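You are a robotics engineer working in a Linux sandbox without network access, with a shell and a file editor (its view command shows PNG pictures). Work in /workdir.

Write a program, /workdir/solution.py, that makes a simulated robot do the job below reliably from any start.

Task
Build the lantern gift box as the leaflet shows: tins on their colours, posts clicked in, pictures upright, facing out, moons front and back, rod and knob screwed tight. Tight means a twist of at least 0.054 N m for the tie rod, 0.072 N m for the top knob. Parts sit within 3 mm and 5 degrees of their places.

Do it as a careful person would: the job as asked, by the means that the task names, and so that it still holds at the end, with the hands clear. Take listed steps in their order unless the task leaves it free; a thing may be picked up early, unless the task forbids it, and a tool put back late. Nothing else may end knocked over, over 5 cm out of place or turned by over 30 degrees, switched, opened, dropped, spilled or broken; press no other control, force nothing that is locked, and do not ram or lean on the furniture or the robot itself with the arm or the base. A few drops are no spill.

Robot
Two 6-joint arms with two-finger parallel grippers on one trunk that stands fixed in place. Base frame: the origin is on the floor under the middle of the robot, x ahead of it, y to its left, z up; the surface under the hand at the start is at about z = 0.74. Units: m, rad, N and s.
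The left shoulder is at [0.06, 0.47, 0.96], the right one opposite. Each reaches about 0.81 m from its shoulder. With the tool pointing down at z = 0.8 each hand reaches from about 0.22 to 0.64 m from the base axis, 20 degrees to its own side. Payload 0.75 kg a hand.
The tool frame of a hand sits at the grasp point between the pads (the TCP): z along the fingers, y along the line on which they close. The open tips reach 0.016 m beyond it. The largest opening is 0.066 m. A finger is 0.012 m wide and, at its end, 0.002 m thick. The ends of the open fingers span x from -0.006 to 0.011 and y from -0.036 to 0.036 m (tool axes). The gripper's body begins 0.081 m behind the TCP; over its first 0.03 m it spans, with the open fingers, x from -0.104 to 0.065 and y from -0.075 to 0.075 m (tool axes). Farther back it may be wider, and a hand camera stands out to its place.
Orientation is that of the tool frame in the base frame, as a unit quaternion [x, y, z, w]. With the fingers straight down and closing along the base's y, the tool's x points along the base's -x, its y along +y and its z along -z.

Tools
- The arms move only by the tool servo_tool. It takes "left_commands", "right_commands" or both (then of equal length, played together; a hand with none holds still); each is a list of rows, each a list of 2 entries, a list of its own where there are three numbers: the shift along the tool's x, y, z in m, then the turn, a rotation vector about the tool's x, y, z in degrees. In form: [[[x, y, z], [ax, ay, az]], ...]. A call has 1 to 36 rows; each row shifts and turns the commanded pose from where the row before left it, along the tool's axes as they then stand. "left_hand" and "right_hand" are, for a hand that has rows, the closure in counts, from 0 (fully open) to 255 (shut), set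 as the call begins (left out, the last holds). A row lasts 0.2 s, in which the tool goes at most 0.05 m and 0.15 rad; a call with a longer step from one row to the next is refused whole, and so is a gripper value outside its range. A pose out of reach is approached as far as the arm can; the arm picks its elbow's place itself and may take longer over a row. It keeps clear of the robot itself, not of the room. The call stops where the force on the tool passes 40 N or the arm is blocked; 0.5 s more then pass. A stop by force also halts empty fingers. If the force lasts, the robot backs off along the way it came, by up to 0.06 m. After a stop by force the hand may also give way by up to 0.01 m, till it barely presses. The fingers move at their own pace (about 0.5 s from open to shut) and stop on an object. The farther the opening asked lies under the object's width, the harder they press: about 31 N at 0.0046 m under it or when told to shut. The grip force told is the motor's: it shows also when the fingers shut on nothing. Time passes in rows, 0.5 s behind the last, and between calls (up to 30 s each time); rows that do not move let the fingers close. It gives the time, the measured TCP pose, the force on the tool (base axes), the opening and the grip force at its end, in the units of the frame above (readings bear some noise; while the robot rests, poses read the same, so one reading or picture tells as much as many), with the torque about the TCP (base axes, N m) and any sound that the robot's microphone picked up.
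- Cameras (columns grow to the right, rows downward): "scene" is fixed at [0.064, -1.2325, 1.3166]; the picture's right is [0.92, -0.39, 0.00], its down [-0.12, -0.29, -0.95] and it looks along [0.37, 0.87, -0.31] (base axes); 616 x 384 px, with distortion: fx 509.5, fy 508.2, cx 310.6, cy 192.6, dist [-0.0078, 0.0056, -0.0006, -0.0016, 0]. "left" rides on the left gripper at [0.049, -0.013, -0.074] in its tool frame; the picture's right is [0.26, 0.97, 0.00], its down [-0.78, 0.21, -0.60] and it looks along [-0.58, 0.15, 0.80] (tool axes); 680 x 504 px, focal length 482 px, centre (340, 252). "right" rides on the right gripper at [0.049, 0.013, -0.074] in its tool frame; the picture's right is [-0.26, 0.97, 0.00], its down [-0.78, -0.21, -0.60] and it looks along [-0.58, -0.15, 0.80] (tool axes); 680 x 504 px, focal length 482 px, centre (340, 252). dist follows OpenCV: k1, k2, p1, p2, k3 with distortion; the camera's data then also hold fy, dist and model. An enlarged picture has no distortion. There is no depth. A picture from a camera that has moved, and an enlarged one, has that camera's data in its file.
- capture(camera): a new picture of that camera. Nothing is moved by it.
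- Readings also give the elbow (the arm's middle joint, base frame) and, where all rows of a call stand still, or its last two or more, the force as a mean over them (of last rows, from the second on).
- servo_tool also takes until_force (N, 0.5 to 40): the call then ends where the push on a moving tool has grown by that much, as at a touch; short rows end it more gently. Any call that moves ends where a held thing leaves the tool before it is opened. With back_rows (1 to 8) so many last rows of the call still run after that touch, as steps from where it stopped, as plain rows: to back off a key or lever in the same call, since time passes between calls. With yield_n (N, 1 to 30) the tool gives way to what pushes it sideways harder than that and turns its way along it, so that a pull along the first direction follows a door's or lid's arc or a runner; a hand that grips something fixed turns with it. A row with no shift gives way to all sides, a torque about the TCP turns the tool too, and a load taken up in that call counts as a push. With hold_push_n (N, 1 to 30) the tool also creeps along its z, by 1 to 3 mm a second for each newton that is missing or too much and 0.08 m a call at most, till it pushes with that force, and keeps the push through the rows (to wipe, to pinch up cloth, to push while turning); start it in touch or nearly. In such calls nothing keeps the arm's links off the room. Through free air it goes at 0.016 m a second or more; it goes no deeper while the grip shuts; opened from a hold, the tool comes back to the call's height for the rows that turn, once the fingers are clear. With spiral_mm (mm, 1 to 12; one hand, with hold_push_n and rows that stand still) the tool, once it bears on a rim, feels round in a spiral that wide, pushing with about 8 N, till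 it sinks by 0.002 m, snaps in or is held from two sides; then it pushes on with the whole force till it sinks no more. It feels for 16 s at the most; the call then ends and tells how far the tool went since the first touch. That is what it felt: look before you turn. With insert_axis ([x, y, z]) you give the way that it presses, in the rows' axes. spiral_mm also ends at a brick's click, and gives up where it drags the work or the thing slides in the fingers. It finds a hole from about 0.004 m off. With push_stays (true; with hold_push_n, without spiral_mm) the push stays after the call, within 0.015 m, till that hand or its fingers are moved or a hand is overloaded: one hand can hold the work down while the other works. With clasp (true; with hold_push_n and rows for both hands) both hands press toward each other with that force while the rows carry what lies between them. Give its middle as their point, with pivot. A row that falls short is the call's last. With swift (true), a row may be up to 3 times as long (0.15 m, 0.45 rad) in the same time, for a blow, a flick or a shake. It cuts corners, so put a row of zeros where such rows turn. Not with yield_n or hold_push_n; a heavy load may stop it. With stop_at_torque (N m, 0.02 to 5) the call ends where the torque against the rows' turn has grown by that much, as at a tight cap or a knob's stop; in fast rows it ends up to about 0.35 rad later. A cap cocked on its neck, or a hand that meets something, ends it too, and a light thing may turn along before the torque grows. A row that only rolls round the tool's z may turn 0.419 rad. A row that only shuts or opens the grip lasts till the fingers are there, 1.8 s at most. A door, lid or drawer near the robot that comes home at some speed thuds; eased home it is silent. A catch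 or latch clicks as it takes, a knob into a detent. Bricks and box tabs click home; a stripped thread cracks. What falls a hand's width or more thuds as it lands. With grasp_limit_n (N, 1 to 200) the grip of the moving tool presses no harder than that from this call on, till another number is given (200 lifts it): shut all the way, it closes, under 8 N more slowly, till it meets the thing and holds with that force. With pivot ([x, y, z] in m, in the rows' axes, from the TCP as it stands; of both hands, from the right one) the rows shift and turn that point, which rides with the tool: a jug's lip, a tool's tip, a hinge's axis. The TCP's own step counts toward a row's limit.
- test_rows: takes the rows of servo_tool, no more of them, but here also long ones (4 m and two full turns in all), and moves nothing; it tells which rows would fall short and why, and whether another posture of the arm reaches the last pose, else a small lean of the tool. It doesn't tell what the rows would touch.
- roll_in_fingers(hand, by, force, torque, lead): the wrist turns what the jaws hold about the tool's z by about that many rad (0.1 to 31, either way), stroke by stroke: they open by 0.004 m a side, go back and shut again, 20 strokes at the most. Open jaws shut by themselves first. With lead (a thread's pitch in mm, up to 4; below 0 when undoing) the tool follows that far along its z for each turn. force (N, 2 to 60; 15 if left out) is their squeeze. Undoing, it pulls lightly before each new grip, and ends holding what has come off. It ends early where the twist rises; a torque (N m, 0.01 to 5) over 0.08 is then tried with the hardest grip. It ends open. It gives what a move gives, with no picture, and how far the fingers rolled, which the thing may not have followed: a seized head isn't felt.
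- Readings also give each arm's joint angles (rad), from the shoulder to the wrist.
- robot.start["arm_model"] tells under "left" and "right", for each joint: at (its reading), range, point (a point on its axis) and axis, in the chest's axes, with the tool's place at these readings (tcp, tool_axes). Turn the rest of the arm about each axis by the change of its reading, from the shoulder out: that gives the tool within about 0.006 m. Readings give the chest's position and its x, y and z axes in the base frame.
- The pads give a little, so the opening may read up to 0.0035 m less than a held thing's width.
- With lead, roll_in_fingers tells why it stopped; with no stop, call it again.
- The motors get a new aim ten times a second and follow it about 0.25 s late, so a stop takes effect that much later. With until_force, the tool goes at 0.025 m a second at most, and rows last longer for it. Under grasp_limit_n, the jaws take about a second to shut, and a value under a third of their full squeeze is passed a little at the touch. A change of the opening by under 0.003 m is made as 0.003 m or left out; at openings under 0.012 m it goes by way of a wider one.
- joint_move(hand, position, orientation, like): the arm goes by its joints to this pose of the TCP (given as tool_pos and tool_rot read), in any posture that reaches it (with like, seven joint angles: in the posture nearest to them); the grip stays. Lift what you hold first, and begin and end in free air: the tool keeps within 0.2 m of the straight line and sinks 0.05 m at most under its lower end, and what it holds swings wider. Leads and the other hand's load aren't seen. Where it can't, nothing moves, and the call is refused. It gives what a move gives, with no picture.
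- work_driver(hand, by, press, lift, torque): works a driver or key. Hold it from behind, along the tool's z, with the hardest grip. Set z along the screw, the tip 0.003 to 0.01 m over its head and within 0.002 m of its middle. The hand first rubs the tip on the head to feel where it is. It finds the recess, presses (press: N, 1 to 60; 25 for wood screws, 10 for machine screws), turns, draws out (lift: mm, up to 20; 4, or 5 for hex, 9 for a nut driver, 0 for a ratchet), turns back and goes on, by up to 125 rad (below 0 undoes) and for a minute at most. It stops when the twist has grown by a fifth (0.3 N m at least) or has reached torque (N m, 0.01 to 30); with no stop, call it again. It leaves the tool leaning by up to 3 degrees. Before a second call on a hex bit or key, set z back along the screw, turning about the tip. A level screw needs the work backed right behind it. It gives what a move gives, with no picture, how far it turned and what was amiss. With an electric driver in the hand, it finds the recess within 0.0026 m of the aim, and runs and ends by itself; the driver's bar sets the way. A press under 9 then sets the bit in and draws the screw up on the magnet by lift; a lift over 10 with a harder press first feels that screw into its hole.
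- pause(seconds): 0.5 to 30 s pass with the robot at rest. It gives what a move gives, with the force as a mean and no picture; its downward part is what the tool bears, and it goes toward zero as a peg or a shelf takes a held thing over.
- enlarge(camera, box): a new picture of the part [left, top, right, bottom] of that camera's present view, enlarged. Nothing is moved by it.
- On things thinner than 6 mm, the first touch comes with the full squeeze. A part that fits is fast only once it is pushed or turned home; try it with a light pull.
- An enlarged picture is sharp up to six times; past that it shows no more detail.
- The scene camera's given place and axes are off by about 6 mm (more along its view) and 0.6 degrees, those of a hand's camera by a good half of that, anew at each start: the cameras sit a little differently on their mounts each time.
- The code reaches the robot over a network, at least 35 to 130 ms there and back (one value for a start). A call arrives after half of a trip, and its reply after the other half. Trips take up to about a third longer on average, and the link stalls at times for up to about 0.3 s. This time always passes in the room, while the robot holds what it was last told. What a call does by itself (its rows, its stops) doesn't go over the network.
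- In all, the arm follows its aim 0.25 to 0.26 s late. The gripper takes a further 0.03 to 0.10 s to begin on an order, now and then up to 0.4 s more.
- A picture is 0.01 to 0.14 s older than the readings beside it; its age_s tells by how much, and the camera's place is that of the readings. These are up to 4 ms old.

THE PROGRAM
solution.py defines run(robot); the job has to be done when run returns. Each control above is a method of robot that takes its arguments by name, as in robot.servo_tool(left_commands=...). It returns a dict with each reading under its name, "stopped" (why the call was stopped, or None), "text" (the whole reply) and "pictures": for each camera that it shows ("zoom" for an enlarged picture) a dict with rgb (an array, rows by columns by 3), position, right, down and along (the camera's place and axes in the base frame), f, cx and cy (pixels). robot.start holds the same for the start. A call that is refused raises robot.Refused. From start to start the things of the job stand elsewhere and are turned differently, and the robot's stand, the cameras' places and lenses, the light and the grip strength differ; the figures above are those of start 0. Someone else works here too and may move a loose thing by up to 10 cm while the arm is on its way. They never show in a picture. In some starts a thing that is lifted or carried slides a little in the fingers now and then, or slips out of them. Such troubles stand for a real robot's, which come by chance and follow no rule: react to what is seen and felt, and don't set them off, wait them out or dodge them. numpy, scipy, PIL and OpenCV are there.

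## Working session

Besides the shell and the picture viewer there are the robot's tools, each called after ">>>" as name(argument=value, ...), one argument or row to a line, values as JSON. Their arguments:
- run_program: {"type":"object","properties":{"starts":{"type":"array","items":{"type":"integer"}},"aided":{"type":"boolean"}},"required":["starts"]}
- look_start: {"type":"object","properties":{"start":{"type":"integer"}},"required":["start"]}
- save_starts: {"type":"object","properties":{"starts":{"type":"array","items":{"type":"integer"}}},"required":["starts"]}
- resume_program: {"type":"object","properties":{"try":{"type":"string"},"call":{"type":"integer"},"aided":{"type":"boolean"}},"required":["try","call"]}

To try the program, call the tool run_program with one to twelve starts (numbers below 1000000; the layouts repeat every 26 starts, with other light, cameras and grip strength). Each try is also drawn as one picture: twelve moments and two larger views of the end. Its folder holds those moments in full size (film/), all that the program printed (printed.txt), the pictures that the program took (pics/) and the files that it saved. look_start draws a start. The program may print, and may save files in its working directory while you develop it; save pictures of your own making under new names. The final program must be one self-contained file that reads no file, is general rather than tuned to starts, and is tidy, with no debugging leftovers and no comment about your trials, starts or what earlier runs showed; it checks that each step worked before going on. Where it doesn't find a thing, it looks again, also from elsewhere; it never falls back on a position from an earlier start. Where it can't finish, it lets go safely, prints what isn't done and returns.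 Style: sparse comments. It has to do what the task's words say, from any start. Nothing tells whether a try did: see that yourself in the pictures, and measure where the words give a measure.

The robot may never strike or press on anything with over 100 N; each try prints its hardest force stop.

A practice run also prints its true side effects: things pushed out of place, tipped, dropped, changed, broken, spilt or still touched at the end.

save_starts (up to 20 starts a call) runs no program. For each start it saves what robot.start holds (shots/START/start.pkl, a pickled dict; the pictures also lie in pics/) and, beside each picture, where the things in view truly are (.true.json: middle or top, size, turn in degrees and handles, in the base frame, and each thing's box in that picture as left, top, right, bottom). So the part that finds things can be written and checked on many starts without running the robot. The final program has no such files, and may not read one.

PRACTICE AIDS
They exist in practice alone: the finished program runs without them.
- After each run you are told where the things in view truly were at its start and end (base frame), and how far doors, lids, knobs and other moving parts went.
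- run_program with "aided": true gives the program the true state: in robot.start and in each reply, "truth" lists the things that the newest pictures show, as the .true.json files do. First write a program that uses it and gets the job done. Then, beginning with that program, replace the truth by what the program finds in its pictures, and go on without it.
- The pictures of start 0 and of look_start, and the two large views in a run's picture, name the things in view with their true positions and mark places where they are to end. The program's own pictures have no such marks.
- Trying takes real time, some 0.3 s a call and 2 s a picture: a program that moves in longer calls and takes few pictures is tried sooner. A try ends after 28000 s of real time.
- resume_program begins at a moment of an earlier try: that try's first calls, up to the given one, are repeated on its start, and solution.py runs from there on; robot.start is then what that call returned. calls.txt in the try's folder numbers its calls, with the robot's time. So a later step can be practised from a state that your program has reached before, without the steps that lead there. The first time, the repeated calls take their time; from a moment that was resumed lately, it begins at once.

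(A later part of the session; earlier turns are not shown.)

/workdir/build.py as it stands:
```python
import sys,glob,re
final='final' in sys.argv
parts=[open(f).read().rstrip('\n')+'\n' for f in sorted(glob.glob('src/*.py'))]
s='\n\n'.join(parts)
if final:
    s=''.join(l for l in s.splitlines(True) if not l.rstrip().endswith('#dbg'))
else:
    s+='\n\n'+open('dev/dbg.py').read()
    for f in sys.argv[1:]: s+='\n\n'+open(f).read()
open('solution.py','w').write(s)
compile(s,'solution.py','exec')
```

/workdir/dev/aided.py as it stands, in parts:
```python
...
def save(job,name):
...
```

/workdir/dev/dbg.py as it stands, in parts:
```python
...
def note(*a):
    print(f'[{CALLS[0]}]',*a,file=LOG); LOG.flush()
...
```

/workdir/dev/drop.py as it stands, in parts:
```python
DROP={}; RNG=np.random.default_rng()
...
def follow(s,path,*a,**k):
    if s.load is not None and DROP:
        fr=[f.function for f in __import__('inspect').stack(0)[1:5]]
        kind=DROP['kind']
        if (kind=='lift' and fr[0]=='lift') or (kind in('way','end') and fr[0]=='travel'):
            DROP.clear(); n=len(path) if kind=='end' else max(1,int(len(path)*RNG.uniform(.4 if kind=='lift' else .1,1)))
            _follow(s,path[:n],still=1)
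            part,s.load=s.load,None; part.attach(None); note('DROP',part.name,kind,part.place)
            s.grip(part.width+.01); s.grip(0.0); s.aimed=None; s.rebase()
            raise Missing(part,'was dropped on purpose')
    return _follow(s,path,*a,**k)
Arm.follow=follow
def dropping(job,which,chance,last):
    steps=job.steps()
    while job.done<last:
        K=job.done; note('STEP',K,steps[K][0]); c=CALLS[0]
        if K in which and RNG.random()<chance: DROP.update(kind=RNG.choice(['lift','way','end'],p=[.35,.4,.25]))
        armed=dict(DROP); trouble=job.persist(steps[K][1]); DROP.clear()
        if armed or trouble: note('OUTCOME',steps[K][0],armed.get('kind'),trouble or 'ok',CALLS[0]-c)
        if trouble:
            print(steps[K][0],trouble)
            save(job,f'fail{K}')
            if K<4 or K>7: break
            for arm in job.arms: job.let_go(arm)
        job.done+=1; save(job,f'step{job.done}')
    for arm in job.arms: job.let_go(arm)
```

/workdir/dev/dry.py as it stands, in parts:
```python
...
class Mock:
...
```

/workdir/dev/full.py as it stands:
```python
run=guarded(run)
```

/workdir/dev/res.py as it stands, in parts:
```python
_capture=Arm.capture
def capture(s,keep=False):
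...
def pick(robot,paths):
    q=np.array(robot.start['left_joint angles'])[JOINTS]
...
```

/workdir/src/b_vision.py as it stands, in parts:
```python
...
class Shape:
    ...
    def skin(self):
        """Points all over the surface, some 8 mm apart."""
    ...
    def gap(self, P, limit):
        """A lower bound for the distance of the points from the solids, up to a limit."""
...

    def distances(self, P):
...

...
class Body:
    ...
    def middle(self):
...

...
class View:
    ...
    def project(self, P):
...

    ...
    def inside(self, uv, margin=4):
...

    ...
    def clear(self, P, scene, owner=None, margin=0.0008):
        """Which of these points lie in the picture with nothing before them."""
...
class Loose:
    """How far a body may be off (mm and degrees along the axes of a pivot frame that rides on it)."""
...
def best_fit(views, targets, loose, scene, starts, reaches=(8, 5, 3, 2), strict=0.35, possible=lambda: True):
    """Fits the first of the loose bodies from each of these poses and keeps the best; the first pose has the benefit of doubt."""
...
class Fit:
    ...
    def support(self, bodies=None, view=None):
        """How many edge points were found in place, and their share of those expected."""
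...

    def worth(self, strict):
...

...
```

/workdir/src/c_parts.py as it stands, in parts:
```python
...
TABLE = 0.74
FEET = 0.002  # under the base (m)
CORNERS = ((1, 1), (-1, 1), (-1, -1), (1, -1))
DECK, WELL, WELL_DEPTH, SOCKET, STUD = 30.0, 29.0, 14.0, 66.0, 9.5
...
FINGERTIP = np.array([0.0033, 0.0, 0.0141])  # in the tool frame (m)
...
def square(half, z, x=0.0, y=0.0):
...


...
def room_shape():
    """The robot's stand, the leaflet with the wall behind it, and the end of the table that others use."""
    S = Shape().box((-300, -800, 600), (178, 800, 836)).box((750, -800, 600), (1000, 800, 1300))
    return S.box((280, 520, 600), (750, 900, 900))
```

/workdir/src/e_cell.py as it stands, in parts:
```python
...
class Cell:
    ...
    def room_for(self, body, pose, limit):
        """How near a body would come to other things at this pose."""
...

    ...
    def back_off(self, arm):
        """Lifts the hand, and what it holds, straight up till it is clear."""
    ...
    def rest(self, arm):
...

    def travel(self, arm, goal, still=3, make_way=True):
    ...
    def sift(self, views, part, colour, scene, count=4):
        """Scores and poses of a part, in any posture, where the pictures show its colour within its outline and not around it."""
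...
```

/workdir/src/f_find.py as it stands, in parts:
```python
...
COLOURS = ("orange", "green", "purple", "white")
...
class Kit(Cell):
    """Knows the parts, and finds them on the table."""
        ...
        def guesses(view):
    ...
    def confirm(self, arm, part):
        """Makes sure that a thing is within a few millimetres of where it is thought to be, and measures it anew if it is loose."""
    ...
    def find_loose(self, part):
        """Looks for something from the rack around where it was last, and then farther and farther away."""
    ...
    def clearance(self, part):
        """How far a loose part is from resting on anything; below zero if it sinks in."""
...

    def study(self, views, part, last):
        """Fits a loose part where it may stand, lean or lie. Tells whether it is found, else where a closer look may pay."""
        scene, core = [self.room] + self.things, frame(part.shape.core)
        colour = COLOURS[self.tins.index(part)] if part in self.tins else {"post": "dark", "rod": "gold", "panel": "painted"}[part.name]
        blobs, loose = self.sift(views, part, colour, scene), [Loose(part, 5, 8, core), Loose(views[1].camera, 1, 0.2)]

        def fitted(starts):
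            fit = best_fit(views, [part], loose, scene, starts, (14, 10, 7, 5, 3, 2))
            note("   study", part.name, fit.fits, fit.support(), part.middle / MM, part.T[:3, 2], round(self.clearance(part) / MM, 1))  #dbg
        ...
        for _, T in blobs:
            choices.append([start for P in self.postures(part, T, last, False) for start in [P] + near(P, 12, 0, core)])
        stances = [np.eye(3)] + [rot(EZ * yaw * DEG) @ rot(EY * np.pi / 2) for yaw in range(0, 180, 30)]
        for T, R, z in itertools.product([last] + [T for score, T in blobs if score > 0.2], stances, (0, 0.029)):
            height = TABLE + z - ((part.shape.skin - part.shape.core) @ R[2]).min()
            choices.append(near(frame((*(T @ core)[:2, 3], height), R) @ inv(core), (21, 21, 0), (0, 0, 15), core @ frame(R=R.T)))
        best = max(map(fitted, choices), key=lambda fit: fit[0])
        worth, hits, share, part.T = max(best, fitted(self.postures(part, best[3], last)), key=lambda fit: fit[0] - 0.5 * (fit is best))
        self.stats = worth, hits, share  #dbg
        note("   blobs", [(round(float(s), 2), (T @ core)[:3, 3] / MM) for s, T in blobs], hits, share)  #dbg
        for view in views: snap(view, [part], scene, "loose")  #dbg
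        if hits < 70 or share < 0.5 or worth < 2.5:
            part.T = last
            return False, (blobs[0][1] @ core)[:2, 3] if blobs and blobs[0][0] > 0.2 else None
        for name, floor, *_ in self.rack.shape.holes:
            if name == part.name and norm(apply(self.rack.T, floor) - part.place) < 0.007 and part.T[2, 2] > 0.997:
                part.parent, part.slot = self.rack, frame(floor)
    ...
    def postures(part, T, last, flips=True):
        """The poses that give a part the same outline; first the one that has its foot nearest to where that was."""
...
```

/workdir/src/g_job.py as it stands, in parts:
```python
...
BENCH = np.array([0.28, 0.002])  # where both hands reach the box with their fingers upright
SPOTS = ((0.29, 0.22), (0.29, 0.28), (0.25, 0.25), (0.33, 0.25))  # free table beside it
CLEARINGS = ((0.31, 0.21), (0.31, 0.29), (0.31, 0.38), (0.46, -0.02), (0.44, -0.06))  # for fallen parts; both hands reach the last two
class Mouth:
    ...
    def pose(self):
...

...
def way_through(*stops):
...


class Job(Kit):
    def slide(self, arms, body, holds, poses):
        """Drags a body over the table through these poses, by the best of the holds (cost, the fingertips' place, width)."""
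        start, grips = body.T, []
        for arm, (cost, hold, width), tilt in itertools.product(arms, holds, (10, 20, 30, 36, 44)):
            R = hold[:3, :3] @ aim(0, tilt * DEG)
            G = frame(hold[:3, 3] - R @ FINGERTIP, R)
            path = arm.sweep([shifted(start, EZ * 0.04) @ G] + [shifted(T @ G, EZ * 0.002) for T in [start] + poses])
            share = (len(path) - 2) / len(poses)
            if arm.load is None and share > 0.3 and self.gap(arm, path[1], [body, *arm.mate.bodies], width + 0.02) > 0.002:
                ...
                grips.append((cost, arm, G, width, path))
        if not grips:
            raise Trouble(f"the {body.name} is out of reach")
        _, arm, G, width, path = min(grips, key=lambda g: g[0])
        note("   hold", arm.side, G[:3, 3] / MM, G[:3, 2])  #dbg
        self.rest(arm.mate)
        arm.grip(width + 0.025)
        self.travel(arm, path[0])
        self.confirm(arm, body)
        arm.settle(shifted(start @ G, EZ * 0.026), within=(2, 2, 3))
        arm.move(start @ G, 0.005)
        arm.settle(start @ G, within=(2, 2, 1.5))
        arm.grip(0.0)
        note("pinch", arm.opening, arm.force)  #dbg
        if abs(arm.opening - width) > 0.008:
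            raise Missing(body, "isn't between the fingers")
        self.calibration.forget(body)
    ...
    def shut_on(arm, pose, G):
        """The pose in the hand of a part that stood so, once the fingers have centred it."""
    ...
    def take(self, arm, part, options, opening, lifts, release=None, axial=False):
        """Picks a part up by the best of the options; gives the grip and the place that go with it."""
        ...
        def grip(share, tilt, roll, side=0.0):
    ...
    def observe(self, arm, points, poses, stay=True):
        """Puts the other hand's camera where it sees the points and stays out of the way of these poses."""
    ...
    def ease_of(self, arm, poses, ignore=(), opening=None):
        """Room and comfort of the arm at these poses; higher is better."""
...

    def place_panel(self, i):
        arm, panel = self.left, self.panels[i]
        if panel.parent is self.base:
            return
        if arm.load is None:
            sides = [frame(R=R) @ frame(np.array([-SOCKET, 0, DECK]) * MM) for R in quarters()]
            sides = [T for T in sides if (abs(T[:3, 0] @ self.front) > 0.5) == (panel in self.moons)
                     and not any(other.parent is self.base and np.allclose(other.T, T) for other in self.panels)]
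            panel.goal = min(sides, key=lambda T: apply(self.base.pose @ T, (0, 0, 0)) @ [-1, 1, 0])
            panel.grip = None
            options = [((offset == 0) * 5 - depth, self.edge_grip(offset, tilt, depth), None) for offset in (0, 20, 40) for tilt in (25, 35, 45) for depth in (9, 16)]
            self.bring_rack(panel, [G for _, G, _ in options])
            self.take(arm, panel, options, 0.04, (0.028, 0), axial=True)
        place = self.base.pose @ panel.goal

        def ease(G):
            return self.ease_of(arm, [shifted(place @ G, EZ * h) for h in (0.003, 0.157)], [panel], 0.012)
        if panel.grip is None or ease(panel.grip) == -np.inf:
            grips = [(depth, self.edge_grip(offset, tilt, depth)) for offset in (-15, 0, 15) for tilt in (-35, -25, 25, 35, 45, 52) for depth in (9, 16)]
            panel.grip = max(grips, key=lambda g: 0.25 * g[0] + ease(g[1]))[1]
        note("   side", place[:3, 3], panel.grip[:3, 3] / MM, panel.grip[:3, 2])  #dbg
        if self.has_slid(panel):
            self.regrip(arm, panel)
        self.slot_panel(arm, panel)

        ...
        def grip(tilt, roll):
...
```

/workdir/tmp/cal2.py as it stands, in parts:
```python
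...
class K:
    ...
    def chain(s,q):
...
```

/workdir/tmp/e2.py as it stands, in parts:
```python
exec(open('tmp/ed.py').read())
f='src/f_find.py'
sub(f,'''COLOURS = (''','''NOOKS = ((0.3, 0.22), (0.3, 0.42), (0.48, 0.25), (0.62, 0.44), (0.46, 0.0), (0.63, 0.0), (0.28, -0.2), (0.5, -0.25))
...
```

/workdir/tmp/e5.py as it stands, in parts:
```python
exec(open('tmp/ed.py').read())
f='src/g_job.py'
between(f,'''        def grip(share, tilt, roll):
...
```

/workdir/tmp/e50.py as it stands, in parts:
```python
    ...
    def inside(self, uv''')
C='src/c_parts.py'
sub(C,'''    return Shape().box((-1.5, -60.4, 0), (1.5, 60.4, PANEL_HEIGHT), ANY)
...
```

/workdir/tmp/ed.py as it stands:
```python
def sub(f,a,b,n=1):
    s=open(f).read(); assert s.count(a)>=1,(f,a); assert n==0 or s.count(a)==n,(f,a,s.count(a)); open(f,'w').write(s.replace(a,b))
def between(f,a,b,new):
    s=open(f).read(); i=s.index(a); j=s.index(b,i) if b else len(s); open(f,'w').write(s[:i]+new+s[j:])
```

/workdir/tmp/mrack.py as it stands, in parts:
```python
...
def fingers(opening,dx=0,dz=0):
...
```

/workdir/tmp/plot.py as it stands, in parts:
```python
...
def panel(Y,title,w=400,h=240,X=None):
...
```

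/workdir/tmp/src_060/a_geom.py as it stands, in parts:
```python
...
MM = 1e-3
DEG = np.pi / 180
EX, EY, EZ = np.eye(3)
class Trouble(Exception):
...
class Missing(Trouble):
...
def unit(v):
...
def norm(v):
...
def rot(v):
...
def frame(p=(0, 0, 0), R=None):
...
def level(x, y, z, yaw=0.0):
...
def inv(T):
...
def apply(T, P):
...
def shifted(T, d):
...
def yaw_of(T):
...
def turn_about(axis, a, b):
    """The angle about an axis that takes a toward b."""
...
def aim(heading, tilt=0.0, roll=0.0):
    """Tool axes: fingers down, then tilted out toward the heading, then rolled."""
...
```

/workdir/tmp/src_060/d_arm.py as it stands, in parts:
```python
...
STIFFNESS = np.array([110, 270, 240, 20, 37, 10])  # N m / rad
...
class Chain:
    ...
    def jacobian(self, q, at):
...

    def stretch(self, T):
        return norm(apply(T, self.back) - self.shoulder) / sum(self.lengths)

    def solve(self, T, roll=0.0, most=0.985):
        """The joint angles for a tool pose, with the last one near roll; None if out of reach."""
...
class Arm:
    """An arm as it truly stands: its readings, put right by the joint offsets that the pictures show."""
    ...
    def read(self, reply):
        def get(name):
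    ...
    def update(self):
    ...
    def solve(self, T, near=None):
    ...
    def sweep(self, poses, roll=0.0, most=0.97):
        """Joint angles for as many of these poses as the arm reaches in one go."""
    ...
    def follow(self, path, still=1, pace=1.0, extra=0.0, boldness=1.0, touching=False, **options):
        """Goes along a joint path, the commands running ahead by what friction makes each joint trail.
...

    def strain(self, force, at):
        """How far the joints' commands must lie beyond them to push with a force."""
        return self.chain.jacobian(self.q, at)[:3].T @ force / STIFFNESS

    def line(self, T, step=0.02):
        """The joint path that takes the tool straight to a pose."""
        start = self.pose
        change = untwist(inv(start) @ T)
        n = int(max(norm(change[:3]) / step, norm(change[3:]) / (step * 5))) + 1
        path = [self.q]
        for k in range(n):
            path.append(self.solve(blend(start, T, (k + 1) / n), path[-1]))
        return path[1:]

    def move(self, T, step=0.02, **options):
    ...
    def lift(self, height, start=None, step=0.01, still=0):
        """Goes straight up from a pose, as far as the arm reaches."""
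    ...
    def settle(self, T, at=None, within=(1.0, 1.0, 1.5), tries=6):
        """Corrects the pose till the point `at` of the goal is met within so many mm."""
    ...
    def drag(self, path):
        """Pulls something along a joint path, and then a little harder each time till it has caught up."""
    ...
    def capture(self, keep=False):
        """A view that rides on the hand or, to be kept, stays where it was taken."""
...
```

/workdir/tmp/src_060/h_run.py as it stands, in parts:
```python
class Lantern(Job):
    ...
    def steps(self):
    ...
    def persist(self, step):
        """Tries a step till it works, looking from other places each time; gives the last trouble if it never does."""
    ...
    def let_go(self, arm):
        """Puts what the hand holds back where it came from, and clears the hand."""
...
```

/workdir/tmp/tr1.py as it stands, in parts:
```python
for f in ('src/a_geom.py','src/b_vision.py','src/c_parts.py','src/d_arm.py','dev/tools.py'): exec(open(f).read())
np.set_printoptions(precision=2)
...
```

```bash
cd /workdir && cat > tmp/e1.py <<'E'
exec(open('/workdir/tmp/ed.py').read())
F='src/f_find.py'
between(F,'    def study(self, views, part, last):','        self.stats = worth','''    def chances(self, views, part, last, blobs):
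        """Poses from which to fit a loose part: as it was, in holes, on blobs of its colour, and standing or lying near those."""
        scene, core = [self.room] + self.things, frame(part.shape.core)

        def near(T, shift, turn, pivot=None):
            part.T = T
            return Loose(part, 1, 1, pivot).guesses(views, [part], scene, shift, turn, 6)
        yield [last] + near(last, (15, 15, 15), 0, core)
        for body in (self.rack, self.base):
            for T in [body.pose @ frame(floor) for name, floor, *_ in body.shape.holes if name == part.name]:
                if views[1].inside(views[1].project(apply(T, part.shape.core)), 40):
                    yield [T] + near(T, 0, (15, 15, 0)) + near(shifted(T, EZ * 0.007), (8, 8, 0), (25, 25, 0))
        for _, T in blobs:
            yield [start for P in self.postures(part, T, last, False) for start in [P] + near(P, 12, 0, core)]
        stances = [rot(EZ * yaw * DEG) @ rot(EY * np.pi / 2) for yaw in range(0, 180, 30)] + [np.eye(3)]
        for T, z, R in itertools.product([T for score, T in blobs if score > 0.2] + [last], (0, 0.029), stances):
            height = TABLE + z - ((part.shape.skin - part.shape.core) @ R[2]).min()
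            yield near(frame((*(T @ core)[:2, 3], height), R) @ inv(core), (21, 21, 0), (0, 0, 15), core @ frame(R=R.T))

    def study(self, views, part, last):
        """Fits a loose part where it may stand, lean or lie. Tells whether it is found, else where a closer look may pay."""
        scene, core = [self.room] + self.things, frame(part.shape.core)
        colour = COLOURS[self.tins.index(part)] if part in self.tins else {"post": "dark", "rod": "gold", "panel": "painted"}[part.name]
        blobs, loose = self.sift(views, part, colour, scene), [Loose(part, 5, 8, core), Loose(views[1].camera, 1, 0.2)]
        best = nothing = (-np.inf, 0, 0, last)

        def fitted(starts):
            fit = best_fit(views, [part], loose, scene, starts, (14, 10, 7, 5, 3, 2))
            note("   study", part.name, fit.fits, fit.support(), part.middle / MM, part.T[:3, 2], round(self.clearance(part) / MM, 1))  #dbg
            return (fit.worth(0.35), *fit.support(), part.T) if abs(self.clearance(part)) < 0.006 else nothing
        for starts in self.chances(views, part, last, blobs):
            best = max(best, fitted(starts), key=lambda fit: fit[0])
            if best[0] > 4 and best[2] > 0.7:
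                break
        worth, hits, share, part.T = max(best, fitted(self.postures(part, best[3], last)), key=lambda fit: fit[0] - 0.5 * (fit is best))
''')
F='src/g_job.py'
between(F,'    def slide(self, arms, body, holds, poses):','        self.confirm(arm, body)','''    def reach_for(self, arms, body, holds, poses, tilts=(10, 20, 30, 36, 44)):
        """Goes over the best of the holds (cost, the fingertips' place, width) to drag a body by from the first pose through the rest."""
        grips = []
        for arm, (cost, hold, width), tilt in itertools.product(arms, holds, tilts):
            R = hold[:3, :3] @ aim(0, tilt * DEG)
            G = frame(hold[:3, 3] - R @ FINGERTIP, R)
            path = arm.sweep([shifted(poses[0], EZ * 0.04) @ G] + [shifted(T @ G, EZ * 0.002) for T in poses])
            share = (len(path) - 2) / (len(poses) - 1)
            if arm.load is None and share > 0.3 and self.gap(arm, path[1], [body, *arm.mate.bodies], width + 0.02) > 0.002:
                cost += tilt + 20 * np.abs(path)[:, 3].max() + 100 * arms.index(arm) + (share < 1) * (150 - 100 * share)
                grips.append((cost, arm, G, width, path))
        if not grips:
            raise Trouble(f"the {body.name} is out of reach")
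        _, arm, G, width, path = min(grips, key=lambda g: g[0])
        note("   hold", arm.side, G[:3, 3] / MM, G[:3, 2], len(path) - 1, len(poses))  #dbg
        self.rest(arm.mate)
        arm.grip(width + 0.025)
        self.travel(arm, path[0])
        return arm, G, width, path

    def slide(self, arms, body, holds, poses):
        """Pinches a body and drags it over the table through these poses."""
        start = body.T
        arm, G, width, path = self.reach_for(arms, body, holds, [start] + poses)
''')
sub(F,'''    def place_panel(self, i):''','''    def drag_panel(self, panel):
        """Presses the open fingertips on a lying panel, and draws it toward the robot's stand, foot first."""
        up, yaw = panel.T[:3, 0] * np.sign(panel.T[2, 0]), turn_about(EZ, EX, panel.T[:3, 2])
        point, flat = panel.middle + 0.0015 * up + (up[2] < 0.99) * 0.035 * unit(up * up[2] - EZ), panel.middle[2] < TABLE + 0.006
        height = TABLE + 0.003 if point[2] < TABLE + 0.024 else point[2]
        start, lying = level(*point, yaw), frame(R=rot(EY * np.pi / 2)) @ frame(-panel.shape.core)

        def room(spot):
            return min(self.room_for(panel, level(*spot, TABLE + 0.01, turn) @ lying, 0.01) for turn in np.linspace(0, yaw, 5))
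        spot = max(itertools.product(WALL + np.array([0.08, 0.1, 0.12]), np.arange(0.18, 0.41, 0.02)), key=lambda s: room(s) - 0.05 * norm(s - point[:2]))
        stops = [level(*spot, height, yaw)] + flat * [level(*spot, height), level(WALL + 0.068, spot[1], height)]
        holds = [(0, level(0, 0, 0, heading * DEG), 0.04) for heading in range(0, 360, 30)]
        arm, G, _, path = self.reach_for(self.arms, panel, holds, [start] + way_through(start, *stops), (0, 10, 20, 30))
        arm.settle(shifted(start @ G, EZ * 0.02), within=(2, 2, 3), tries=3)
        arm.move(start @ G, 0.004)
        path = [q + arm.chain.strain(q, -PRESS * EZ) for q in arm.sweep([shifted(arm.chain.pose(q), -EZ * 0.002) for q in path[1:]], path[1][5], 0.99)]
        arm.follow(path[:1], still=2, touching=True)
        note("   pressed", (arm.pose - start @ G)[:3, 3] / MM, arm.force)  #dbg
        try:
            arm.drag(path[1:])
        finally:
            T = arm.pose @ inv(G)
            panel.T = level(*T[:2, 3], height, yaw_of(T)) @ inv(start) @ panel.T
        arm.ease()
        arm.lift(0.04)

    def tip_up(self, arm, panel):
        """Tips a panel up about its foot, which bears on the robot's stand, till its top edge is between the fingers."""
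        foot, side, opening, slope = np.array([WALL, panel.middle[1], TABLE]), np.sign(panel.T[2, 0]), 0.03, 75 * DEG

        def tool(R, rise, radius):
            """The outer fingertip so far from the foot."""
            return frame(foot + radius * rot(-EY * rise)[:, 0] - R @ (FINGERTIP + EY * np.sign(R[0, 1]) * opening / 2), R)
        R = max((rot(EY * (np.pi / 2 - slope)) @ aim(heading) for heading in (-np.pi / 2, np.pi / 2)),
                key=lambda R: self.ease_of(arm, [shifted(tool(R, 0, 0.14), EZ * 0.02), tool(R, slope - 0.13, 0.116)], [panel], opening))
        start = shifted(tool(R, 0, 0.143), EZ * 0.001)
        arm.grip(opening)
        self.travel(arm, arm.solve(shifted(start, EZ * 0.035), np.zeros(6)))
        arm.settle(shifted(start, EZ * 0.012), tries=3)
        poses = [shifted(start, -EZ * 0.002 - EX * x) for x in np.linspace(0, 0.022, 8)]
        poses += [tool(R, rise, 0.121 - 0.006 * rise) for rise in np.linspace(0, slope - 0.13, 24)]
        path = arm.sweep(poses, arm.q[5], 0.996)
        for n in range(0, len(path), 4):  #dbg
            arm.follow(path[n:n + 4], touching=True, still=1)  #dbg
            note("      tip", (apply(arm.pose, FINGERTIP + EY * np.sign(R[0, 1]) * opening / 2) - foot) / MM, (arm.pose - poses[n + 3])[:3, 3] / MM, arm.force)  #dbg
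            arm.mate.capture()  #dbg
        arm.grip(0.0)
        note("   gripped", arm.opening / MM)  #dbg
        panel.origin = frame(foot + 0.0015 * EX, rot(EY * (np.pi / 2 - slope)) @ rot(EZ * np.pi * (side > 0)))
        if arm.opening < 0.4 * panel.width:
            raise Missing(panel, "isn't between the fingers")
        G = inv(panel.origin) @ tool(R, slope, 0.116) @ frame(EY * np.sign(R[0, 1]) * opening / 2)
        panel.parent, panel.T, arm.load = arm.hand, self.shut_on(arm, panel.origin, G), panel
        arm.move(shifted(arm.pose, (0.015, 0, 0.02)), 0.005)

    def pick_up_panel(self, arm, panel):
        for attempt in range(6):
            if panel.middle[0] < WALL + 0.08 and panel.T[0, 2] > 0.99 and self.room_for(panel, shifted(panel.T, (0.02, 0, 0.005)), 0.01) > 0:
                self.observe(arm, apply(panel.T, panel.shape.skin[::10]), [frame(panel.middle + EZ * 0.05, aim(np.pi / 2))])  #dbg
                return self.tip_up(arm, panel)
            self.drag_panel(panel)
            self.find_loose(panel)
        raise Trouble("a fallen panel can't be picked up")

    def place_panel(self, i):''')
sub(F,'''            self.take(arm, panel, options, 0.04, (0.028, 0), axial=True)
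''','''            if panel.pose[2, 2] > 0.6:
                options += [(cost + 5, level(0, 0, 0, np.pi) @ G, None) for cost, G, _ in options if panel.parent is None]
                self.take(arm, panel, options, 0.04, (0.028, 0), axial=True)
            else:
                self.pick_up_panel(arm, panel)
''')
sub(F,"SPOTS = ((0.29","PRESS = 7.0\nSPOTS = ((0.29")
F='src/d_arm.py'
sub(F,'''    def stretch(self, T):''','''    def strain(self, q, force, at=None):
        """How far the joints' commands must lie beyond them to push with a force."""
        return self.jacobian(q, self.pose(q)[:3, 3] if at is None else at)[:3].T @ force / STIFFNESS

    def stretch(self, T):''')
between(F,'''    def strain(self, force, at):''','''    def line(self, T''','''    def strain(self, force, at=None):
        return self.chain.strain(self.q, force, at)

''')
F='src/c_parts.py'
sub(F,"FEET = 0.002  # under the base (m)","FEET = 0.002  # under the base (m)\nWALL = 0.178  # the front of the robot's stand (m)")
sub(F,"(178, 800, 836)","(WALL / MM, 800, 836)")
E
python tmp/e1.py; cat dev/e15.py; cat dev/dbg.py | head -60
```

```text
@guarded
def run(robot):
    job,p=pick(robot,['056_start120/step5.pkl','056_start125/step7.pkl'])
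    upto(job,10 if '120' in p else 9); job.build()
import pickle, time, sys
np.set_printoptions(precision=2, suppress=True, linewidth=200)
LOG=open('log.txt','w'); CALLS=[0]; SPENT=[0,0]; TRACE=[]
def note(*a):
    print(f'[{CALLS[0]}]',*a,file=LOG); LOG.flush()
def trace(arm,tool,args,reply):
    CALLS[0]+=1
    TRACE.append((arm.side,tool,args,{k:v for k,v in reply.items() if k not in('pictures','truth')},arm.command.copy(),arm.reading.copy()))
    extra=[l for l in reply['text'].split('\n') if not l.startswith(('left_','right_','chest','time','left joints','right joints','truth','stops so far','stopped in'))]
    if reply['stopped'] or (extra and tool not in('capture','enlarge')): note('   ',arm.side,tool,'STOP' if reply['stopped'] else '',reply['stopped'] or '',' | '.join(extra)[:400])
SNAPS=[0]
def snap(view,bodies,scene,tag=''):
    im=view.rgb.copy()
    for b in bodies:
        if b.shape is None: continue
        P,n,c=view.edges(b,scene)
        if not len(P): continue
        uv=view.project(apply(b.pose,P)); sc=view.nearness(apply(b.pose,P)); o,ok=view.search(uv,n*sc[:,None],c,2); ok&=np.abs(o)<.9
        for u,k in zip(uv,ok): cv2.circle(im,(int(u[0]*16),int(u[1]*16)),11,(0,255,255) if k else (255,0,255),-1,cv2.LINE_AA,4)
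    SNAPS[0]+=1
    cv2.imwrite(f's{CALLS[0]:04d}_{SNAPS[0]}_{tag}.jpg',im[...,::-1],[1,92])
def truths(robot,name): return [t for t in robot.start['truth'] if t['name']==name]
def rod_truth(robot):
    if 'truth' not in robot.start: return ''
    r=robot.capture(camera='scene'); CALLS[0]+=1
    t={t['name']:t for t in r['truth']}
    b=t['lantern base']
    return [b['yaw']]+[(t[n]['centre'],round(wrap(t[n]['yaw']-b['yaw'],360))) for n in t if 'rod' in n or 'knob' in n]

def guarded(f):
    def run(robot):
        import traceback
        try: f(robot)
        except Exception: note('CRASH',traceback.format_exc()); print(traceback.format_exc().splitlines()[-1])
        note('END real',round(time.time()-T0),np.round(SPENT),'cpu',round(time.process_time()))
        pickle.dump(TRACE,open('trace.pkl','wb'))
    return run
Shape.holes=()
```

```bash
cd /workdir && cat tmp/dstand.py; cat dev/dry.py
```

```text
import sys
ARGS=sys.argv[1:]; sys.argv=sys.argv[:1]
src=open('/workdir/dev/dry.py').read().split("if __name__")[0]; exec(src)
n=int(ARGS[0]); r=Mock(n); job=Lantern(r); V=[]
def note(*a):
    if 'choose' in str(a[0]): V.append((a[2][:2],a[4].round(1).tolist()))
for name,s in job.steps()[:4]: s()
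rng=np.random.default_rng(n)
_pd=Job.put_down
def pd(s,arm,part,place):
    V.append((arm.side[0],place[:2,3].round(2).tolist(),'stand' if place[2,2]>.9 else 'lie %d'%round(np.arctan2(place[1,2],place[0,2])/DEG)))
    _pd(s,arm,part,place)
Job.put_down=pd
for k in range(int(ARGS[2])):
    part={'tin':job.tins[1],'post':job.posts[1],'rod':job.rod}[ARGS[1]]; L=part.shape.skin[:,2].max()
    while True:
        x,y=rng.uniform(.2,.52),rng.uniform(-.15,.45); yaw=rng.uniform(0,360)
        z=TABLE+(.027 if job.rack.shape.distances(apply(inv(job.rack.T),[[x,y,.75]]))[0]<0 else 0)
        T=level(x,y,z,yaw*DEG)@frame(EZ*part.width/2,rot(EY*np.pi/2))@frame(-EZ*L/2)
        part.parent,part.T=None,T
        if job.room_for(part,T,.01)>-.0005: break
    V.clear(); t=time.time()
    try: job.stand(part); res='ok'
    except Trouble as e: res=str(e)
    print(round(x,2),round(y,2),round(z,3),round(yaw),res,round(time.time()-t),V,flush=True)
    for a in job.arms: a.load=None
    part.parent,part.T=job.rack,part.slot
    for a in job.arms: job.back_off(a); job.rest(a)
# kinematic dry run: python dev/dry.py LAYOUT...
import sys,os,glob,json,pickle,time,traceback
os.environ['OMP_NUM_THREADS']=os.environ['OPENBLAS_NUM_THREADS']='1'
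os.makedirs('/workdir/tmp/dry%d'%os.getpid(),exist_ok=True); os.chdir('/workdir/tmp/dry%d'%os.getpid())
exec(compile(open(os.environ.get('SOL','/workdir/solution.py')).read(),'/workdir/solution.py','exec'))
class Mock:
    class Refused(Exception): pass
    def __init__(s,n):
        s.start=pickle.load(open(f'/workdir/shots/{n}/start.pkl','rb')); s.n=n
        s.chain={k:Chain(s.start,k) for k in('left','right')}
        s.q={k:np.array(s.start[k+'_joint angles'])[JOINTS] for k in s.chain}
        s.open={k:.066 for k in s.chain}; s.time=0; s.width=0.02
        T={}
        for f in glob.glob(f'/workdir/shots/{n}/pics/*.true.json'):
            d=json.load(open(f)); d=d if isinstance(d,list) else d.get('things',d)
            for t in d: T[(t['name'],tuple(t['centre']))]=t
        s.start['truth']=list(T.values())
    def servo_tool(s,**a):
        for k in s.chain:
            if k+'_commands' in a:
                T=s.chain[k].pose(s.q[k])
                for d,r in a[k+'_commands']:
                    T=T@frame(d,rot(np.array(r)*DEG)); c=s.chain[k]
                    lim=c.limits; c.limits=lim+[-.2,.2]; q=c.solve(T,s.q[k][5],1.0); c.limits=lim
                    if q is not None: s.q[k]=q
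                s.time+=.2*len(a[k+'_commands'])+.5
            if k+'_hand' in a: s.open[k]=(1-a[k+'_hand']/255)*.066 or s.width
        r={'stopped':None,'text':'heard: snap'}
        for k,c in s.chain.items():
            T=c.pose(s.q[k]); q7=np.zeros(7); q7[JOINTS]=s.q[k]
            r.update({k+'_tool_pos':T[:3,3],k+'_tool_rot':Rotation.from_matrix(T[:3,:3]).as_quat(),k+'_joint angles':q7,k+'_wrist_force':np.zeros(3),k+'_torque':np.zeros(3),k+'_opening':s.open[k]})
        return r
FRICTION*=1e-3
Arm.strain=lambda s,f,at:np.linalg.solve(s.chain.jacobian(s.q,at),np.r_[f*[1e-4,1e-4,5e-4],0,0,0])
save=snap=lambda *a:None
Arm.capture=lambda s,keep=False:None
Kit.confirm=Kit.seated=lambda s,*a,**k:True
Cell.watch=Cell.measure_mount=lambda s,*a,**k:1.0
Cell.sight=lambda s,*a,**k:True
Calibration.solve=lambda s:None
_grasp=Job.grasp
def grasp(s,arm,part,*a,**k):
    arm.robot.width=part.width-.0005
    return _grasp(s,arm,part,*a,**k)
Job.grasp=grasp
_slide=Job.slide
def slide(s,arms,body,*a):
    arms[0].robot.width=.017 if body is s.base else .025
    return _slide(s,arms,body,*a)
Job.slide=slide
def screw(s,arm,part,*a):
    arm.grip(part.width+.02)
    arm.roll(-2.7-arm.wound); arm.roll(2.7-arm.wound)
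    arm.lift(part.shape.skin[:, 2].max() + 0.025 - part.grip[2, 3])
Job.screw=screw
def layout(job,robot):
    g=lambda n:truths(robot,n)
    b=g('lantern base')[0]; job.base.T=level(*b['centre'][:2],.742,b['yaw']*DEG)
    posts=np.array([t['centre'] for t in g('corner post')]+[g('tie rod')[0]['centre']]); yaw=(g('tie rod')[0]['yaw']+90)*DEG
    c=np.array(g('tie rod')[0]['centre'])-rot(EZ*yaw)@(0,.104,0)
    job.rack.T=level(c[0],c[1],.74,yaw)
    for r in job.roofs:
        b=g(r.name)[0]; r.T=level(*b['centre'][:2],.749,b['yaw']*DEG)
    job.things=[job.base,job.rack,job.rod]+job.tins+job.posts+job.panels+job.roofs
    job.tins=job.tins[::-1]; job.moons=[job.panels[1],job.panels[3]]
    w=np.array(square(WELL,DECK-WELL_DEPTH))*MM; job.wells=w[[3,2,1,0]]; job.front=unit((job.wells[0]+job.wells[1])*[1,1,0])
    rng=np.random.default_rng(robot.n)
    job.knob.T=frame((job.roofs[0].place[0]-.14,job.roofs[0].place[1]-.11,.749))
def discover(job,arm,body,yaws,region,hidden=()):
    job.rest(arm.mate); m=middle_of(region,.05)
    job.look(arm,m,arm.heading(m)+np.array([0,15,-15,35,-35]),(.42,.37,.3),(0,10,20),[*hidden,*job.family(body)])
    if job.done<2: layout(job,job.left.robot)
Kit.discover=discover
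def survey(job):
    layout(job,job.left.robot); job.rest(job.right)
Kit.survey_rack=survey
Kit.orient_base=lambda s:None
Kit.find_roofs=lambda s,r:next(s.tray_views())
Kit.find_knob=lambda s:s.things.append(s.knob)
if __name__=='__main__':
  for n in map(int,sys.argv[1:]):
    r=Mock(n); t=time.time(); job=Lantern(r); N=[]
    def note(*a):
        if a[0]=='RETRY' or (os.environ.get('V') and any(k in str(a[0]) for k in os.environ['V'].split(','))): print('  ',job.done,*a,flush=True)
    try: job.build(); print(n,'done',job.done,round(r.time),round(time.time()-t),flush=True)
    except Exception as e:
        print(n,'FAIL',job.done,repr(e),[f'{f.name}:{f.lineno}' for f in traceback.extract_tb(e.__traceback__)][-5:],flush=True)
```

```bash
cd /workdir && sed -i 's/Arm.strain=lambda s,f,at:np.linalg.solve(s.chain.jacobian(s.q,at),/Chain.strain=lambda s,q,f,at=None:np.linalg.solve(s.jacobian(q,s.pose(q)[:3,3] if at is None else at),/' dev/dry.py && cat > tmp/dpanel.py <<'E'
import sys
ARGS=sys.argv[1:]; sys.argv=sys.argv[:1]
src=open('/workdir/dev/dry.py').read().split("if __name__")[0]; exec(src)
n=int(ARGS[0]); r=Mock(n); job=Lantern(r); V=[]
def note(*a):
    if 'hold' in str(a[0]): V.append((a[1][0],a[3].round(1).tolist(),a[4:]))
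    if os.environ.get('V'): print(*a)
for name,s in job.steps()[:4]: s()
for p,g in zip(job.tins+job.posts+[job.rod],list(job.wells)+list(np.array(square(SOCKET,16))*MM)+[EZ*.03]): p.parent,p.T=job.base,frame(g)
rng=np.random.default_rng(n); r.width=.002
def fl(s,part):
    if part.middle[2]>TABLE+.006 and s.clearance(part)>.004: part.T=shifted(part.T,EZ*(TABLE+.0015-part.middle[2]))
    V.append((part.middle.round(2).tolist(),round(turn_about(EZ,EX,part.T[:3,2])/DEG)))
Kit.find_loose=fl
for k in range(int(ARGS[1])):
    part=job.panels[1]
    while True:
        x,y=rng.uniform(.2,.58),rng.uniform(-.15,.45); yaw=rng.uniform(-180,180)
        z=TABLE+(.027 if job.rack.shape.distances(apply(inv(job.rack.T),[[x,y,.75]]))[0]<0 else 0)
        T=level(x,y,z+.0015,yaw*DEG)@frame(R=rot(EY*np.pi/2)@rot(EZ*np.pi*rng.integers(2)))@frame(-part.shape.core)
        part.parent,part.T=None,T
        if job.room_for(part,T,.01)>-.0005: break
    V.clear(); t=time.time()
    try: job.pick_up_panel(job.left,part); res='ok %s'%part.pose[:3,2].round(2)
    except Trouble as e: res=str(e)
    print(round(x,2),round(y,2),round(z,3),round(yaw),res,round(time.time()-t),V,flush=True)
    for a in job.arms: a.load=None
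    part.parent,part.T=job.rack,part.slot
    for a in job.arms: job.back_off(a); job.rest(a)
E
python build.py dev/aided.py dev/full.py && timeout 500 python tmp/dpanel.py 3 12 2>&1 | cut -c1-230
```

```text
Traceback (most recent call last):
  File "/workdir/tmp/dpanel.py", line 24, in <module>
    try: job.pick_up_panel(job.left,part); res='ok %s'%part.pose[:3,2].round(2)
         ~~~~~~~~~~~~~~~~~^^^^^^^^^^^^^^^
  File "/workdir/solution.py", line 2448, in pick_up_panel
    self.drag_panel(panel)
    ~~~~~~~~~~~~~~~^^^^^^^
  File "/workdir/solution.py", line 2398, in drag_panel
    stops = [level(*spot, height, yaw)] + flat * [level(*spot, height), level(WALL + 0.068, spot[1], height)]
                                          ~~~~~^~~~~~~~~~~~~~~~~~~~~~~~~~~~~~~~~~~~~~~~~~~~~~~~~~~~~~~~~~~~~~
TypeError: can't multiply sequence by non-int of type 'numpy.bool'
```

```bash
cd /workdir && python - <<'E'
exec(open('/workdir/tmp/ed.py').read())
sub('src/g_job.py',"stops = [level(*spot, height, yaw)] + flat * [level(*spot, height), level(WALL + 0.068, spot[1], height)]","stops = [level(*spot, height, yaw), level(*spot, height), level(WALL + 0.068, spot[1], height)][:3 if flat else 1]")
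E
python build.py dev/aided.py dev/full.py && timeout 500 python tmp/dpanel.py 3 12 2>&1 | cut -c1-230
```

```text
0.46 0.03 0.74 -179 ok [0.26 0.   0.97] 3 [('l', [-0.1, 0.2, -1.0], (60, 67)), ([0.3, 0.2, 0.74], -9), ('l', [0.0, 0.0, -1.0], (9, 9)), ([0.25, 0.2, 0.74], 0)]
0.42 0.13 0.767 98 ok [0.26 0.   0.97] 3 [('l', [0.0, 0.0, -1.0], (13, 13)), ([0.3, 0.2, 0.74], 98), ('l', [0.0, 0.0, -1.0], (29, 29)), ([0.25, 0.2, 0.74], 0)]
0.44 0.03 0.74 87 ok [0.26 0.   0.97] 2 [('l', [-0.0, -0.2, -1.0], (44, 44)), ([0.25, 0.2, 0.74], 0)]
0.28 0.35 0.74 57 ok [0.26 0.   0.97] 1 [('l', [0.0, 0.0, -1.0], (18, 18)), ([0.25, 0.34, 0.74], 0)]
0.46 0.34 0.767 -26 ok [0.26 0.   0.97] 2 [('l', [0.0, 0.0, -1.0], (15, 15)), ([0.3, 0.34, 0.74], -26), ('l', [0.0, 0.0, -1.0], (13, 13)), ([0.25, 0.34, 0.74], 0)]
0.53 -0.09 0.74 126 the panel is out of reach 2 [('r', [0.2, -0.4, -0.9], (24, 66)), ([0.36, 0.12, 0.74], 126)]
0.31 0.37 0.74 -81 ok [ 0.26 -0.    0.97] 2 [('l', [0.0, 0.0, -1.0], (26, 26)), ([0.25, 0.38, 0.74], 0)]
0.27 0.3 0.74 91 ok [0.26 0.   0.97] 2 [('l', [0.0, 0.0, -1.0], (25, 25)), ([0.25, 0.3, 0.74], 0)]
0.47 -0.12 0.74 65 the panel is out of reach 2 [('r', [0.3, 0.0, -0.9], (22, 52)), ([0.35, 0.1, 0.74], 65)]
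0.34 0.4 0.74 -39 ok [ 0.26 -0.    0.97] 1 [('l', [0.0, 0.0, -1.0], (19, 19)), ([0.25, 0.4, 0.74], 0)]
0.51 0.34 0.767 -89 ok [0.26 0.   0.97] 2 [('l', [0.0, 0.0, -1.0], (19, 19)), ([0.3, 0.34, 0.74], -89), ('l', [0.0, 0.0, -1.0], (27, 27)), ([0.25, 0.34, 0.74], 0)]
0.32 0.22 0.74 30 ok [0.26 0.   0.97] 2 [('l', [0.0, 0.0, -1.0], (15, 15)), ([0.25, 0.22, 0.74], 0)]
```

```bash
cd /workdir && python - <<'E'
exec(open('/workdir/tmp/ed.py').read())
sub('dev/drop.py',"n=len(path) if kind=='end' else max(1,int(len(path)*RNG.uniform(.4 if kind=='lift' else .1,1)))","n=len(path) if kind=='end' else max(1,int(len(path)*(share or RNG.uniform(.4 if kind=='lift' else .1,1))))")
sub('dev/drop.py',"kind=DROP['kind']\n","kind,share=DROP['kind'],DROP.get('share')\n")
sub('dev/drop.py',"s.grip(part.width+.01); s.grip(0.0)","s.grip(part.width+.012); s.grip(0.0)")
open('dev/drop.py','a').write('''
class Enough(BaseException): pass
CAP=[1e9]; _call=Arm.call
def call(s,*a,**k):
    if CALLS[0]>CAP[0]: CAP[0]=1e9; raise Enough()
    return _call(s,*a,**k)
Arm.call=call
_find_part=Kit.find_part
def find_part(s,part):
    _find_part(s,part); save(s,f'found{CALLS[0]}')
Kit.find_part=find_part
''')
between('dev/drop.py',"def dropping(","_capture=","""def dropping(job,which,chance,last,cap=260,kinds=(.35,.6,.05)):
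    steps=job.steps()
    while job.done<last:
        K=job.done; note('STEP',K,steps[K][0]); c=CALLS[0]; CAP[0]=c+cap+100*(K in(12,19))
        if K in which and RNG.random()<chance: DROP.update(kind=RNG.choice(['lift','way','end'],p=kinds))
        armed=dict(DROP)
        try: trouble=job.persist(steps[K][1])
        except Enough: trouble='capped'
        DROP.clear(); CAP[0]=1e9
        if armed or trouble: note('OUTCOME',steps[K][0],armed.get('kind'),trouble or 'ok',CALLS[0]-c)
        if trouble:
            print(steps[K][0],trouble)
            save(job,f'fail{K}')
            break
        job.done+=1; save(job,f'step{job.done}')
    for arm in job.arms: job.let_go(arm)
""")
open('dev/e17.py','w').write('''@guarded
def run(robot):
    job,p=pick(robot,['056_start121/step16.pkl'])
    DROP.update(kind='way',share=.9)
    dropping(job,[],0,17,200)
''')
E
python build.py dev/aided.py dev/res.py dev/drop.py dev/e17.py && grep -n "SAVED step16" runs/056_start121/log.txt
```

```text
Traceback (most recent call last):
  File "<stdin>", line 17, in <module>
  File "<string>", line 4, in between
ValueError: substring not found
Traceback (most recent call last):
  File "/workdir/build.py", line 9, in <module>
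    for f in sys.argv[1:]: s+='\n\n'+open(f).read()
                                     ~~~~^^^
FileNotFoundError: [Errno 2] No such file or directory: 'dev/e17.py'
```

```bash
cd /workdir && cat dev/drop.py; cat dev/e16.py; cat dev/full.py
```

```text
DROP={}; RNG=np.random.default_rng()
_follow=Arm.follow
def follow(s,path,*a,**k):
    if s.load is not None and DROP:
        fr=[f.function for f in __import__('inspect').stack(0)[1:5]]
        kind,share=DROP['kind'],DROP.get('share')
        if (kind=='lift' and fr[0]=='lift') or (kind in('way','end') and fr[0]=='travel'):
            DROP.clear(); n=len(path) if kind=='end' else max(1,int(len(path)*(share or RNG.uniform(.4 if kind=='lift' else .1,1))))
            _follow(s,path[:n],still=1)
            part,s.load=s.load,None; part.attach(None); note('DROP',part.name,kind,part.place)
            s.grip(part.width+.012); s.grip(0.0); s.aimed=None; s.rebase()
            raise Missing(part,'was dropped on purpose')
    return _follow(s,path,*a,**k)
Arm.follow=follow
def dropping(job,which,chance,last):
    steps=job.steps()
    while job.done<last:
        K=job.done; note('STEP',K,steps[K][0]); c=CALLS[0]
        if K in which and RNG.random()<chance: DROP.update(kind=RNG.choice(['lift','way','end'],p=[.35,.4,.25]))
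        armed=dict(DROP); trouble=job.persist(steps[K][1]); DROP.clear()
        if armed or trouble: note('OUTCOME',steps[K][0],armed.get('kind'),trouble or 'ok',CALLS[0]-c)
        if trouble:
            print(steps[K][0],trouble)
            save(job,f'fail{K}')
            if K<4 or K>7: break
            for arm in job.arms: job.let_go(arm)
        job.done+=1; save(job,f'step{job.done}')
    for arm in job.arms: job.let_go(arm)

class Enough(BaseException): pass
CAP=[1e9]; _call=Arm.call
def call(s,*a,**k):
    if CALLS[0]>CAP[0]: CAP[0]=1e9; raise Enough()
    return _call(s,*a,**k)
Arm.call=call
_find_part=Kit.find_part
def find_part(s,part):
    _find_part(s,part); save(s,f'found{CALLS[0]}')
Kit.find_part=find_part
@guarded
def run(robot):
    dropping(Lantern(robot),range(4,13),0.6,13)
run=guarded(run)
```

```bash
cd /workdir && python - <<'E'
exec(open('/workdir/tmp/ed.py').read())
between('dev/drop.py',"def dropping(","class Enough","""def dropping(job,which,chance,last,cap=260,kinds=(.35,.6,.05)):
    steps=job.steps()
    while job.done<last:
        K=job.done; note('STEP',K,steps[K][0]); c=CALLS[0]; CAP[0]=c+cap+100*(K in(12,19))
        if K in which and RNG.random()<chance: DROP.update(kind=RNG.choice(['lift','way','end'],p=kinds))
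        armed=dict(DROP)
        try: trouble=job.persist(steps[K][1])
        except Enough: trouble='capped'
        DROP.clear(); CAP[0]=1e9
        if armed or trouble: note('OUTCOME',steps[K][0],armed.get('kind'),trouble or 'ok',CALLS[0]-c)
        if trouble:
            print(steps[K][0],trouble)
            save(job,f'fail{K}')
            break
        job.done+=1; save(job,f'step{job.done}')
    for arm in job.arms: job.let_go(arm)
""")
s=open('dev/e16.py').read(); print(repr(s[:60]))
open('dev/e17.py','w').write('''@guarded
def run(robot):
    job,p=pick(robot,['056_start121/step16.pkl'])
    DROP.update(kind='way',share=.9)
    dropping(job,[],0,17,200)
''')
E
ls dev; grep -l TRUTH dev/*.py; grep -n "SAVED step16" runs/056_start121/log.txt
```

```text
'@guarded\ndef run(robot):\n    dropping(Lantern(robot),range(4'
aided.py
dbg.py
drop.py
dry.py
e1.py
e10.py
e11.py
e12.py
e13.py
e14.py
e15.py
e16.py
e17.py
e2.py
e3.py
e4.py
e5.py
e6.py
e7.py
e8.py
e9.py
full.py
meas.py
res.py
tools.py
x0.py
dev/res.py
427:[577] SAVED step16 real 828
```

```bash
cd /workdir && python build.py dev/aided.py dev/res.py dev/drop.py dev/e17.py && python dev/dry.py 3
```

```text
3 done 21 795 44
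```

>>> resume_program(
  try="056_start121",
  call=577,
  aided=true,
)

```text
start 121: the program ran to its end; ended at 1454 s after 206 calls; force stops 3, the hardest at 42 N; side effects: none; picture: runs/061_start121/film.png
truly, at the start (base frame, m): lantern base middle [0.527, -0.011, 0.76], turned -103.0 degrees; tea tin middle [0.446, 0.222, 0.799], turned -92.0 degrees; tea tin middle [0.451, 0.358, 0.799], turned -92.0 degrees; tea tin middle [0.443, 0.154, 0.799], turned -92.0 degrees; tea tin middle [0.448, 0.29, 0.799], turned -92.0 degrees; moon panel middle [0.605, 0.318, 0.815], turned -92.0 degrees; blossom panel middle [0.599, 0.182, 0.815], turned -92.0 degrees; moon panel middle [0.667, 0.315, 0.815], turned -92.0 degrees; blossom panel middle [0.662, 0.179, 0.815], turned -92.0 degrees; large roof middle [0.64, -0.245, 0.775], turned -90.0 degrees; small roof middle [0.424, -0.194, 0.766], turned 87.0 degrees; corner post middle [0.524, 0.305, 0.825], turned -92.0 degrees; corner post middle [0.522, 0.253, 0.825], turned -92.0 degrees; corner post middle [0.52, 0.201, 0.825], turned -92.0 degrees; corner post middle [0.518, 0.149, 0.825], turned -92.0 degrees; tie rod middle [0.526, 0.357, 0.852], turned -92.0 degrees
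truly, at the end (base frame, m): lantern base middle [0.279, -0.002, 0.76], turned -91.0 degrees; tea tin middle [0.251, 0.029, 0.8], turned -91.0 degrees; tea tin middle [0.309, 0.026, 0.8], turned -91.0 degrees; moon panel middle [0.345, -0.004, 0.836], turned 89.0 degrees; blossom panel middle [0.278, -0.068, 0.836], turned -1.0 degrees; moon panel middle [0.213, -0.001, 0.836], turned -91.0 degrees; blossom panel middle [0.259, 0.172, 0.741], turned -73.0 degrees; large roof middle [0.64, -0.245, 0.775], turned -90.0 degrees; small roof middle [0.424, -0.194, 0.766], turned 87.0 degrees; corner post middle [0.212, -0.066, 0.83], turned 89.0 degrees; corner post middle [0.215, 0.066, 0.83], turned -92.0 degrees; corner post middle [0.347, 0.063, 0.83], turned -91.0 degrees; top knob middle [0.458, -0.385, 0.754], turned 9.0 degrees; lantern parts stand middle [0.542, 0.24, 0.753], turned -77.0 degrees
panel 4 capped
```

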